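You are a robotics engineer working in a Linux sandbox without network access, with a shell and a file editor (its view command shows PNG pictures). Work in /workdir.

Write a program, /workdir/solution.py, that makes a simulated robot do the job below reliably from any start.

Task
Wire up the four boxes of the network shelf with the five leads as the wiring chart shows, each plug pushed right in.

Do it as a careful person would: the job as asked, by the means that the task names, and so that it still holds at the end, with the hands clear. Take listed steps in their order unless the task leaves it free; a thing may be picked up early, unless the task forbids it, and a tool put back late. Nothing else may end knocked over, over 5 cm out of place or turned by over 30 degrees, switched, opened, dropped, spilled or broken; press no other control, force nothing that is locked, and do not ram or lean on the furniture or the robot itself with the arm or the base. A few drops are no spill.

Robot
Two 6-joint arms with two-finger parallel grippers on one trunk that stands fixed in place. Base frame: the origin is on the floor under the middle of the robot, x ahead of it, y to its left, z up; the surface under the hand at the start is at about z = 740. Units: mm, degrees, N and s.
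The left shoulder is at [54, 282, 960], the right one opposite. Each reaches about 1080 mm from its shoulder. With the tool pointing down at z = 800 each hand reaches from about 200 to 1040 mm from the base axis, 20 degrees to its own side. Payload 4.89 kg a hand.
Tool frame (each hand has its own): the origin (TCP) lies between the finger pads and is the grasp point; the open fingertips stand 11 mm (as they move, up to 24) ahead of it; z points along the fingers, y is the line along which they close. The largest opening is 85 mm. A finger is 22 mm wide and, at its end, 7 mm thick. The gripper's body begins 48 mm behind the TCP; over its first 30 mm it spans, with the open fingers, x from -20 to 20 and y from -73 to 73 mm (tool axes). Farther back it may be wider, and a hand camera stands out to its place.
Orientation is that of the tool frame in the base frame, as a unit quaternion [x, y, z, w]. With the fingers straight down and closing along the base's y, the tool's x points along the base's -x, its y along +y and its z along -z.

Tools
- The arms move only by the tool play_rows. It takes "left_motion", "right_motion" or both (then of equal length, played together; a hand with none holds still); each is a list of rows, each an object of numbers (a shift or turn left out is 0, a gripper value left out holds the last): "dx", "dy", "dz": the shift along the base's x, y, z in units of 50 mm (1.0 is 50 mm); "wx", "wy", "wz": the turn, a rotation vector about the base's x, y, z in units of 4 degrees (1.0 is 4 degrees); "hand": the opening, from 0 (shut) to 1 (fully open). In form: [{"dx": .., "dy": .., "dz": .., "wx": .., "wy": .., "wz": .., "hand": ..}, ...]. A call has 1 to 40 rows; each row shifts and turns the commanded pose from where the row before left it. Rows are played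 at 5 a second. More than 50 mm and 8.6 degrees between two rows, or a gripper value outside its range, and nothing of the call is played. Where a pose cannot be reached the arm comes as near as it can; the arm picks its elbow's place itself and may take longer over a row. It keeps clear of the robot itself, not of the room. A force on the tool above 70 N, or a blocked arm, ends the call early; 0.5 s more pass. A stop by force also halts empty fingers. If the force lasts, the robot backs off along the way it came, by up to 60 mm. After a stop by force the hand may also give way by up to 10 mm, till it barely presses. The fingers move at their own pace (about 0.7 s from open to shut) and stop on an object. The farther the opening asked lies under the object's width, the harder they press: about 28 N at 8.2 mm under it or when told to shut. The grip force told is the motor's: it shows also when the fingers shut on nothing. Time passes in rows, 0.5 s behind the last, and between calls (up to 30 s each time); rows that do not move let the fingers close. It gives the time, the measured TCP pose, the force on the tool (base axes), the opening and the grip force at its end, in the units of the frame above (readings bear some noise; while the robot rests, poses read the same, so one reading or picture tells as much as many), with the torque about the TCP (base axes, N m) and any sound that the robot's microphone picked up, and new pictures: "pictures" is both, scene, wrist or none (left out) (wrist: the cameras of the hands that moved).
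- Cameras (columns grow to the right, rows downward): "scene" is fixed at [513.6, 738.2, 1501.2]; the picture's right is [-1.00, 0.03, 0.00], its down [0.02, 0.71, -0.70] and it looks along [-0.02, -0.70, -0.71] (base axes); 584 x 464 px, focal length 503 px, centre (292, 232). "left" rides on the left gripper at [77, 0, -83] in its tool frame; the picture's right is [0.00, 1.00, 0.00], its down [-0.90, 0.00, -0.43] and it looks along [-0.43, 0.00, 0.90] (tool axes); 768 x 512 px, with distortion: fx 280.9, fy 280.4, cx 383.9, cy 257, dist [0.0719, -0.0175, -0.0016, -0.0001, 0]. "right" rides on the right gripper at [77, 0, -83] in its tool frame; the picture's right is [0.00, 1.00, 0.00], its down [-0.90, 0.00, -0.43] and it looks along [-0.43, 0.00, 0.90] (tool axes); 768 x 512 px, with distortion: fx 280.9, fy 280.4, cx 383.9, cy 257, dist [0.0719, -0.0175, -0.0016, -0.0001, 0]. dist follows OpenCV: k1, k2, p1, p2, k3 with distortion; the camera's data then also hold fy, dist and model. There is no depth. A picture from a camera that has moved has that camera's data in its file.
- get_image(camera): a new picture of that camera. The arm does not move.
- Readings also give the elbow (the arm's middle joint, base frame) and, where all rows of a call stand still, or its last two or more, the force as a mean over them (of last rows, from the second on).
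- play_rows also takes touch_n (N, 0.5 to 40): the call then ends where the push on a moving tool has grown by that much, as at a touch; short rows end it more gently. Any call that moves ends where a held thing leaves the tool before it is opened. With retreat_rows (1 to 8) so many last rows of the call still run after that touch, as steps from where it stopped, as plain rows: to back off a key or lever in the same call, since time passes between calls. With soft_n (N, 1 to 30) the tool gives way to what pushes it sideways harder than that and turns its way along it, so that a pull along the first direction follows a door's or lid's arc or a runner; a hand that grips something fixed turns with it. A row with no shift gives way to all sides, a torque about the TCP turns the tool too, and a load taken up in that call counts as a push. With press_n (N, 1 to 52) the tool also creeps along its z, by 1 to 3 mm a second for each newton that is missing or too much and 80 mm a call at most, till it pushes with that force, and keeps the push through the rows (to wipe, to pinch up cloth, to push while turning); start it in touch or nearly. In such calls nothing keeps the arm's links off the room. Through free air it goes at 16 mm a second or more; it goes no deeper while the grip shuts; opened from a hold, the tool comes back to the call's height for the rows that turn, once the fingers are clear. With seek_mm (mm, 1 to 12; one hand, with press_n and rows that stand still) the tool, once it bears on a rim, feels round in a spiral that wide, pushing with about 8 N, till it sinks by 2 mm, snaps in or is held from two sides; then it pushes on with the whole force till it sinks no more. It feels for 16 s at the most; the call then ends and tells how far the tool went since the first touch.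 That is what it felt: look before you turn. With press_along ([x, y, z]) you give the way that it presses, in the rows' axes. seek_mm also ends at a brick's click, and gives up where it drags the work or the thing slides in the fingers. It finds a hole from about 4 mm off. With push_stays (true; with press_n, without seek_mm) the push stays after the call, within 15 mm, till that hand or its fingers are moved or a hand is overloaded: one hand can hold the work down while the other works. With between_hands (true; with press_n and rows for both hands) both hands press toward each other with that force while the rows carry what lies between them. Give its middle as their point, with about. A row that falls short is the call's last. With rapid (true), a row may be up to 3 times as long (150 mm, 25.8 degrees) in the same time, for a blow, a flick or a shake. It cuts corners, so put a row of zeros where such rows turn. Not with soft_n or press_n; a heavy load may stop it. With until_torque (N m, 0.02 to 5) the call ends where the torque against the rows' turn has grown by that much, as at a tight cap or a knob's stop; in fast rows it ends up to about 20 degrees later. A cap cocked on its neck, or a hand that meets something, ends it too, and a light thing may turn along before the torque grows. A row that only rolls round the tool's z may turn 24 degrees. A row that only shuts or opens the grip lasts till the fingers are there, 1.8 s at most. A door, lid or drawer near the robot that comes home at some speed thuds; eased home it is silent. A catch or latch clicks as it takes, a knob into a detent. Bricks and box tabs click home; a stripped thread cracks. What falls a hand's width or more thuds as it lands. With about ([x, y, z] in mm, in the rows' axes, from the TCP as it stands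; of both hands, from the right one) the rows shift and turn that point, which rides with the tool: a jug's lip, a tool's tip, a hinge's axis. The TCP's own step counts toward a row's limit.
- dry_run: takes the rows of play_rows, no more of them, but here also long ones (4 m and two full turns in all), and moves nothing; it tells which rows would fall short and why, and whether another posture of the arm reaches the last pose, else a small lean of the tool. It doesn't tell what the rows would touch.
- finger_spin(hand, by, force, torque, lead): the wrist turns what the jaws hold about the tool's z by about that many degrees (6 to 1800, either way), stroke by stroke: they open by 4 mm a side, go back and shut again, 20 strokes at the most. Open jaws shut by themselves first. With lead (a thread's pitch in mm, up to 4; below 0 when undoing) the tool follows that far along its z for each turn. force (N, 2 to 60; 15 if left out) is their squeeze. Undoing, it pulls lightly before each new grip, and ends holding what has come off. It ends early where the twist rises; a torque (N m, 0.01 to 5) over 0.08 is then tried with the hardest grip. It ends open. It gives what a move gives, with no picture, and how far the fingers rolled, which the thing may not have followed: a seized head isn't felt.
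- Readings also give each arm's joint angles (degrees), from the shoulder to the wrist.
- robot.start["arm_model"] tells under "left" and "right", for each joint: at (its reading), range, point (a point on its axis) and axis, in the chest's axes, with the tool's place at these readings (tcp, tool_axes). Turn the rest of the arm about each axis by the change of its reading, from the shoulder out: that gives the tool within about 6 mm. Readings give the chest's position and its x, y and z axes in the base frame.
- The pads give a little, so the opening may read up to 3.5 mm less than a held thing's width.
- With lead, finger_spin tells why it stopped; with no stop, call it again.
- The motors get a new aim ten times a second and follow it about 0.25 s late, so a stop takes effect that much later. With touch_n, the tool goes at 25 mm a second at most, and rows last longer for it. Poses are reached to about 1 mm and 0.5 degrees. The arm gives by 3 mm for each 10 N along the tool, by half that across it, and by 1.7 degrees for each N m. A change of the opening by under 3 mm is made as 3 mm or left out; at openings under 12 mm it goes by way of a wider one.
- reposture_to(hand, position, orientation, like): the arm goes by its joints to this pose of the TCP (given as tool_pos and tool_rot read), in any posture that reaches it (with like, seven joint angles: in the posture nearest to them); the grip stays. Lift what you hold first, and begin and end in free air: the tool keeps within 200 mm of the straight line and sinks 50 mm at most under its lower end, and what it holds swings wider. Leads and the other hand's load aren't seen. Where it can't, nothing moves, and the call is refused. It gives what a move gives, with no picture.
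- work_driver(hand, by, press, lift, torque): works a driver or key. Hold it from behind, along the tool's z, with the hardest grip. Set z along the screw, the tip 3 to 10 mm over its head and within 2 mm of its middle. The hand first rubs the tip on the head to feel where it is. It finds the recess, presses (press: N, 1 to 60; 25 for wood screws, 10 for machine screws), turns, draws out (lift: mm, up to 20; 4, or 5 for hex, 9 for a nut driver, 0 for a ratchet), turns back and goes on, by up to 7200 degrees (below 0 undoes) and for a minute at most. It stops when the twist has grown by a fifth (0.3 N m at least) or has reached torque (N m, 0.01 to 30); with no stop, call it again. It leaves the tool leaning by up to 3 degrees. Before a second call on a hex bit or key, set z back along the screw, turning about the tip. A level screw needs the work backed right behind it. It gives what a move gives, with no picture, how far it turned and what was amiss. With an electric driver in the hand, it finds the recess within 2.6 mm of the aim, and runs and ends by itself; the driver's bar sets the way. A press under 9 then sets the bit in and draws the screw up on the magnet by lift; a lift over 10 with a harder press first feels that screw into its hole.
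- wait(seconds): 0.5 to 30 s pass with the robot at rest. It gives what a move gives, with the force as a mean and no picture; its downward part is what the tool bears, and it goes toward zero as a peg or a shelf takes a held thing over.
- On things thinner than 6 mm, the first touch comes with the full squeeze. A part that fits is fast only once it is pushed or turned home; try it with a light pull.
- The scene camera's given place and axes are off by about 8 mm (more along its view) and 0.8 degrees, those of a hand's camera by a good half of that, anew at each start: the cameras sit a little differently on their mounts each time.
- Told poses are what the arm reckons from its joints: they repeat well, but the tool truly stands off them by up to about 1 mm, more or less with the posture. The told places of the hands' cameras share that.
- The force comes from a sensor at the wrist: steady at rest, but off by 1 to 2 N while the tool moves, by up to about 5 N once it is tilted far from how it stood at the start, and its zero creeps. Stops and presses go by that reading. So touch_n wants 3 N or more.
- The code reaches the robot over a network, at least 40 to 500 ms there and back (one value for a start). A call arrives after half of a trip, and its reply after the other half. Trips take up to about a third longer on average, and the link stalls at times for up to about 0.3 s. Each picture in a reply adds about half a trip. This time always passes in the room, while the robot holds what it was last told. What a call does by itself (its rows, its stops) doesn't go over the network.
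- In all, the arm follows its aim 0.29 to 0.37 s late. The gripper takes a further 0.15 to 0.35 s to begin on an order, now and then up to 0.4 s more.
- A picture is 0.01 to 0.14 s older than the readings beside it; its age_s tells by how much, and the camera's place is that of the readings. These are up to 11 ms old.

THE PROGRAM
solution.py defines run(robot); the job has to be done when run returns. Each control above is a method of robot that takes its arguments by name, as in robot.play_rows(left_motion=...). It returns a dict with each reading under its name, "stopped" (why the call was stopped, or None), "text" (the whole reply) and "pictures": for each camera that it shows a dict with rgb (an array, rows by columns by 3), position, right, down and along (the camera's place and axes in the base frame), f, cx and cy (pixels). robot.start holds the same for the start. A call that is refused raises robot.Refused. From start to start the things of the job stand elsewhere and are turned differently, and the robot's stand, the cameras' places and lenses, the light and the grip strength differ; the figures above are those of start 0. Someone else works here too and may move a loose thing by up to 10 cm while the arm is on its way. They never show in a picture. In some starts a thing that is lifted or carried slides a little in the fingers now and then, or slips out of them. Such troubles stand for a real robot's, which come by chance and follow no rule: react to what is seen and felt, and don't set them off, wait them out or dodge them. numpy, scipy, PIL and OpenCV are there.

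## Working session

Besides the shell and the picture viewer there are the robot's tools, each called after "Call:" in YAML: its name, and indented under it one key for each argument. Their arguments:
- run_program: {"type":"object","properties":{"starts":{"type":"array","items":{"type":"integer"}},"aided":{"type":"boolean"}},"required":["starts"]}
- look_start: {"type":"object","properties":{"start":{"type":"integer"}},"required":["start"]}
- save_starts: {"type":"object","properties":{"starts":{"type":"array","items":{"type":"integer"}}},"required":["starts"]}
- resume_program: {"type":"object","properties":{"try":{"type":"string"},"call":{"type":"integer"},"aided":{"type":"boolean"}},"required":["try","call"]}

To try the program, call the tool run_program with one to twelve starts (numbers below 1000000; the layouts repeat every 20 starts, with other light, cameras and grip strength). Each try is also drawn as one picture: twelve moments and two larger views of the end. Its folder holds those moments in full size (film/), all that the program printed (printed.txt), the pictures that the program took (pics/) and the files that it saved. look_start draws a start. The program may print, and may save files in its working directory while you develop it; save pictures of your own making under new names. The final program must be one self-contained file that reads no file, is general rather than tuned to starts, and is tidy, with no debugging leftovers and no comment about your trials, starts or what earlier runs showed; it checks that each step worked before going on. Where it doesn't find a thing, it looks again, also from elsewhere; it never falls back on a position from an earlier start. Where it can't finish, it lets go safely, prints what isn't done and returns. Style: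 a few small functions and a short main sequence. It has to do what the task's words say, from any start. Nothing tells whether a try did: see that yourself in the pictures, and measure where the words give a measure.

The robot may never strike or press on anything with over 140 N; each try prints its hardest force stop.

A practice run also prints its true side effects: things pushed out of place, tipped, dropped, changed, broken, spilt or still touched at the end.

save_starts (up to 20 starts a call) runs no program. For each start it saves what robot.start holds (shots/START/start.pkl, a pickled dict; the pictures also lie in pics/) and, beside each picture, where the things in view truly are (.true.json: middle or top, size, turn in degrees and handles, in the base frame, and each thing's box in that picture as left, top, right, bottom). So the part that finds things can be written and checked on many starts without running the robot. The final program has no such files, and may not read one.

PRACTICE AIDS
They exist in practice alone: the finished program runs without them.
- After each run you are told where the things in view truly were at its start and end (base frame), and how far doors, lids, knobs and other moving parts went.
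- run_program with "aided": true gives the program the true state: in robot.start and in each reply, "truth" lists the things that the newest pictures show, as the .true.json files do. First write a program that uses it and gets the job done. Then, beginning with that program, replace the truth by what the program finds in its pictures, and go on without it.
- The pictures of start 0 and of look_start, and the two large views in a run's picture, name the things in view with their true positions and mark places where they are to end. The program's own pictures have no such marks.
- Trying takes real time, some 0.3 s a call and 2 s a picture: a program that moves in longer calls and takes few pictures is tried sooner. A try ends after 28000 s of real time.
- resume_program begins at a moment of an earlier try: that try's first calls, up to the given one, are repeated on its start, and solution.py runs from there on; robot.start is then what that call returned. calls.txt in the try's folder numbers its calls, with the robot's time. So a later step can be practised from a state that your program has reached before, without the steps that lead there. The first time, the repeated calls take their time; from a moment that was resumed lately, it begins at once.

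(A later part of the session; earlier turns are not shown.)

View /workdir/tmp/f1.png

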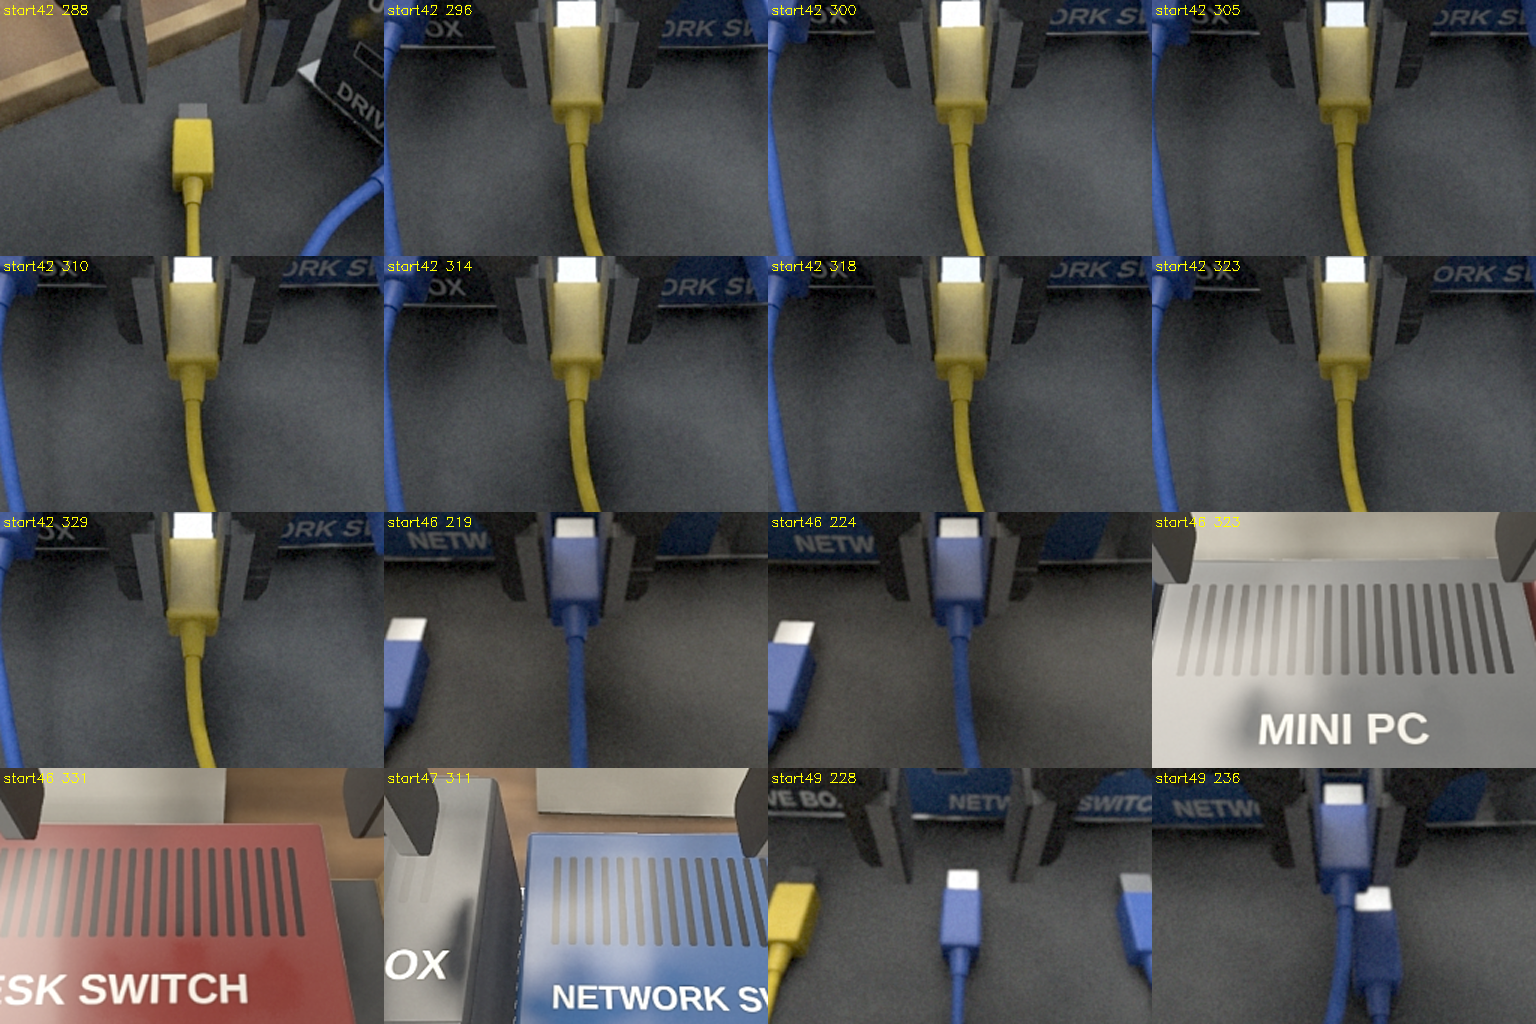

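View /workdir/tmp/f2.png

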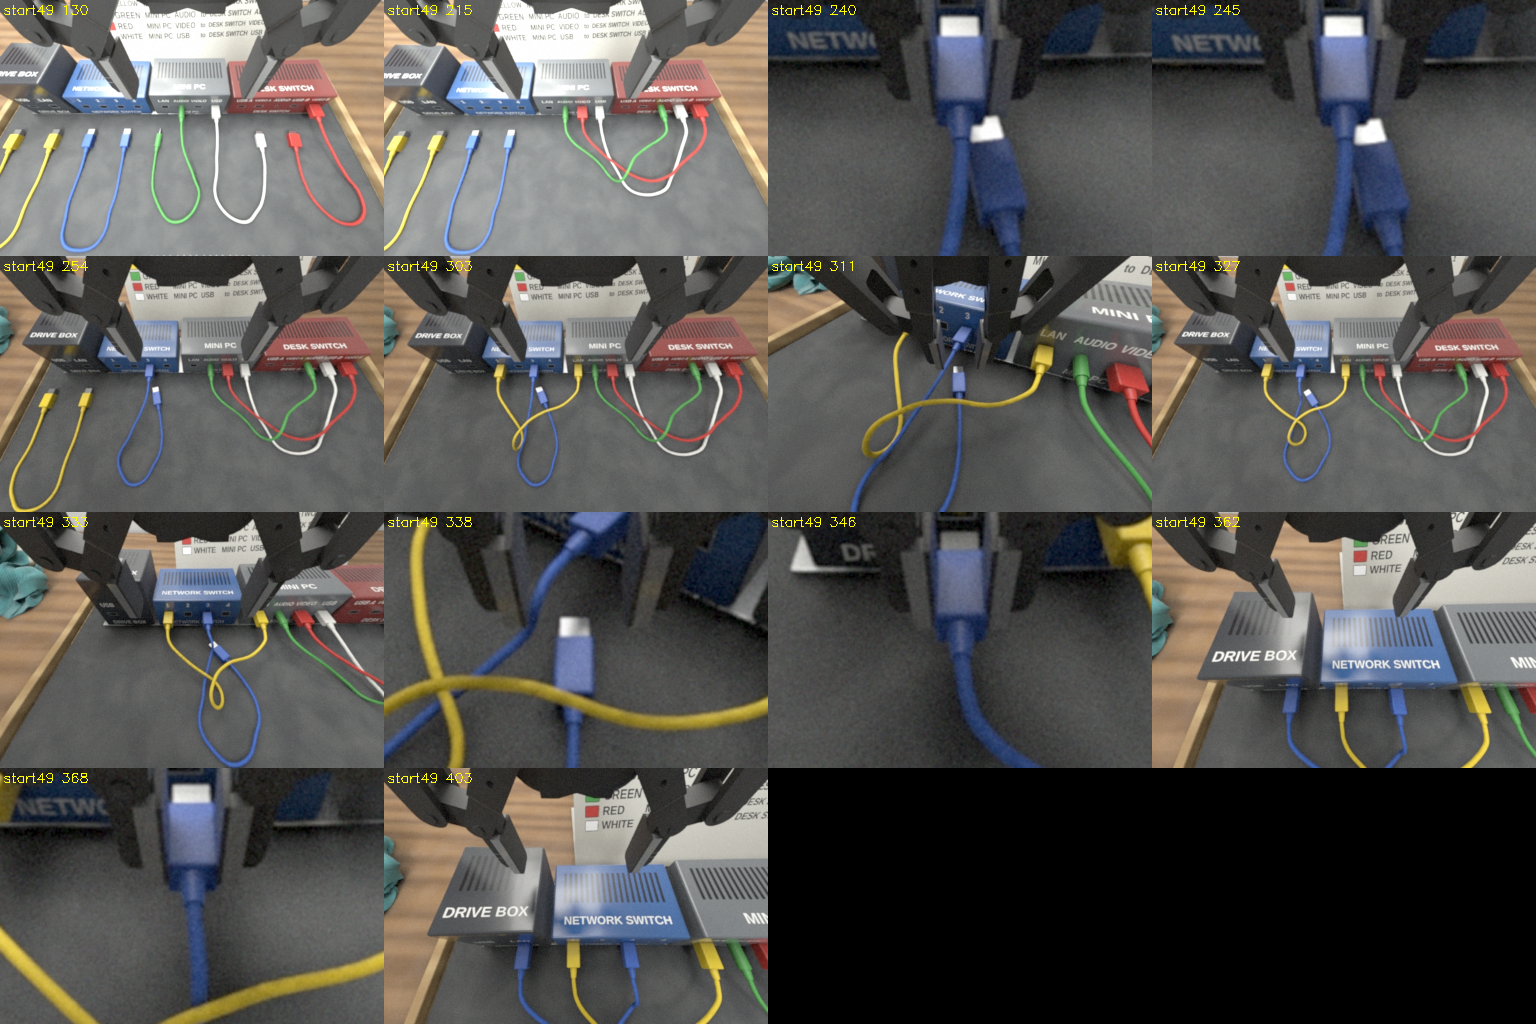

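```bash
cd /workdir && python - <<'E'
import cv2,glob,numpy as np
rows=[]
for run,ns in (('020_start46',(331,367)),('020_start47',(311,347)),('020_start49',(362,403))):
    ims=[]
    for n in ns:
        p=glob.glob(f'runs/{run}/pics/{n:03d}_*t.png')[0]
        im=cv2.imread(p)[::-1,::-1][310:420,224:544]
        im=cv2.resize(im,None,fx=2.4,fy=2.4,interpolation=cv2.INTER_CUBIC)
        im=np.clip(255*(im/255.)**0.7,0,255).astype(np.uint8).copy()
        cv2.putText(im,run[4:]+' '+str(n),(3,255),0,.5,(0,255,255)); ims.append(im)
    rows.append(np.hstack(ims))
cv2.imwrite('tmp/f1.png',np.vstack(rows))
E
cmp solution.py sol_final1.py && cmp solution.py runs/020_start49/solution.py && echo "solution.py is the tested file"; tail -5 solution.py
```

```text
solution.py is the tested file
        left = [f"{colour} lead to {socket.name}" for socket, colour in wiring.items() if socket not in done]
        print(f"Stopped, because {reason}. Not done: {', '.join(left) or 'the wiring'}.")
    finally:
        for arm in arms:
            arm.park()
```

View /workdir/tmp/f1.png

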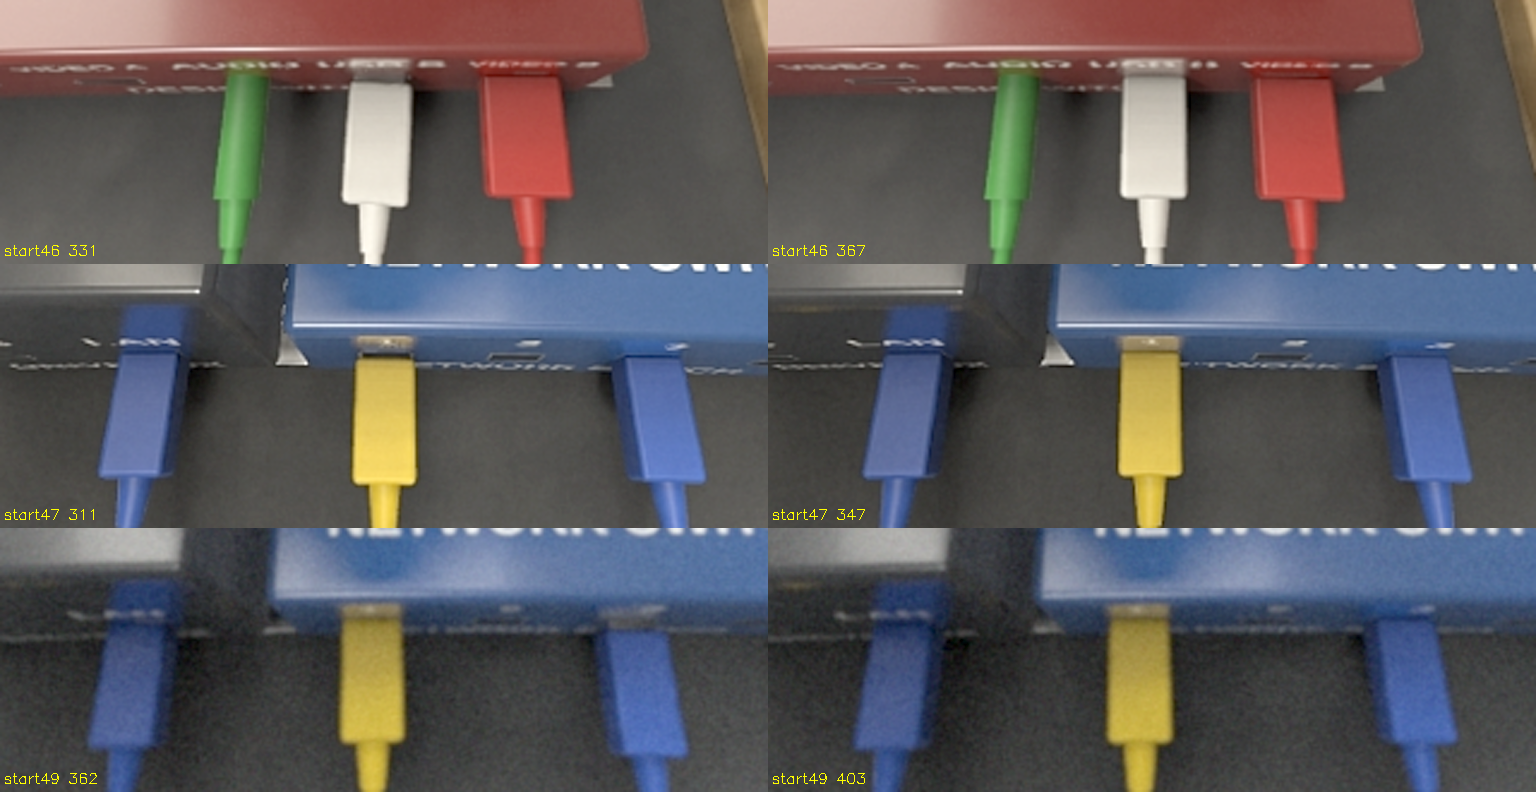

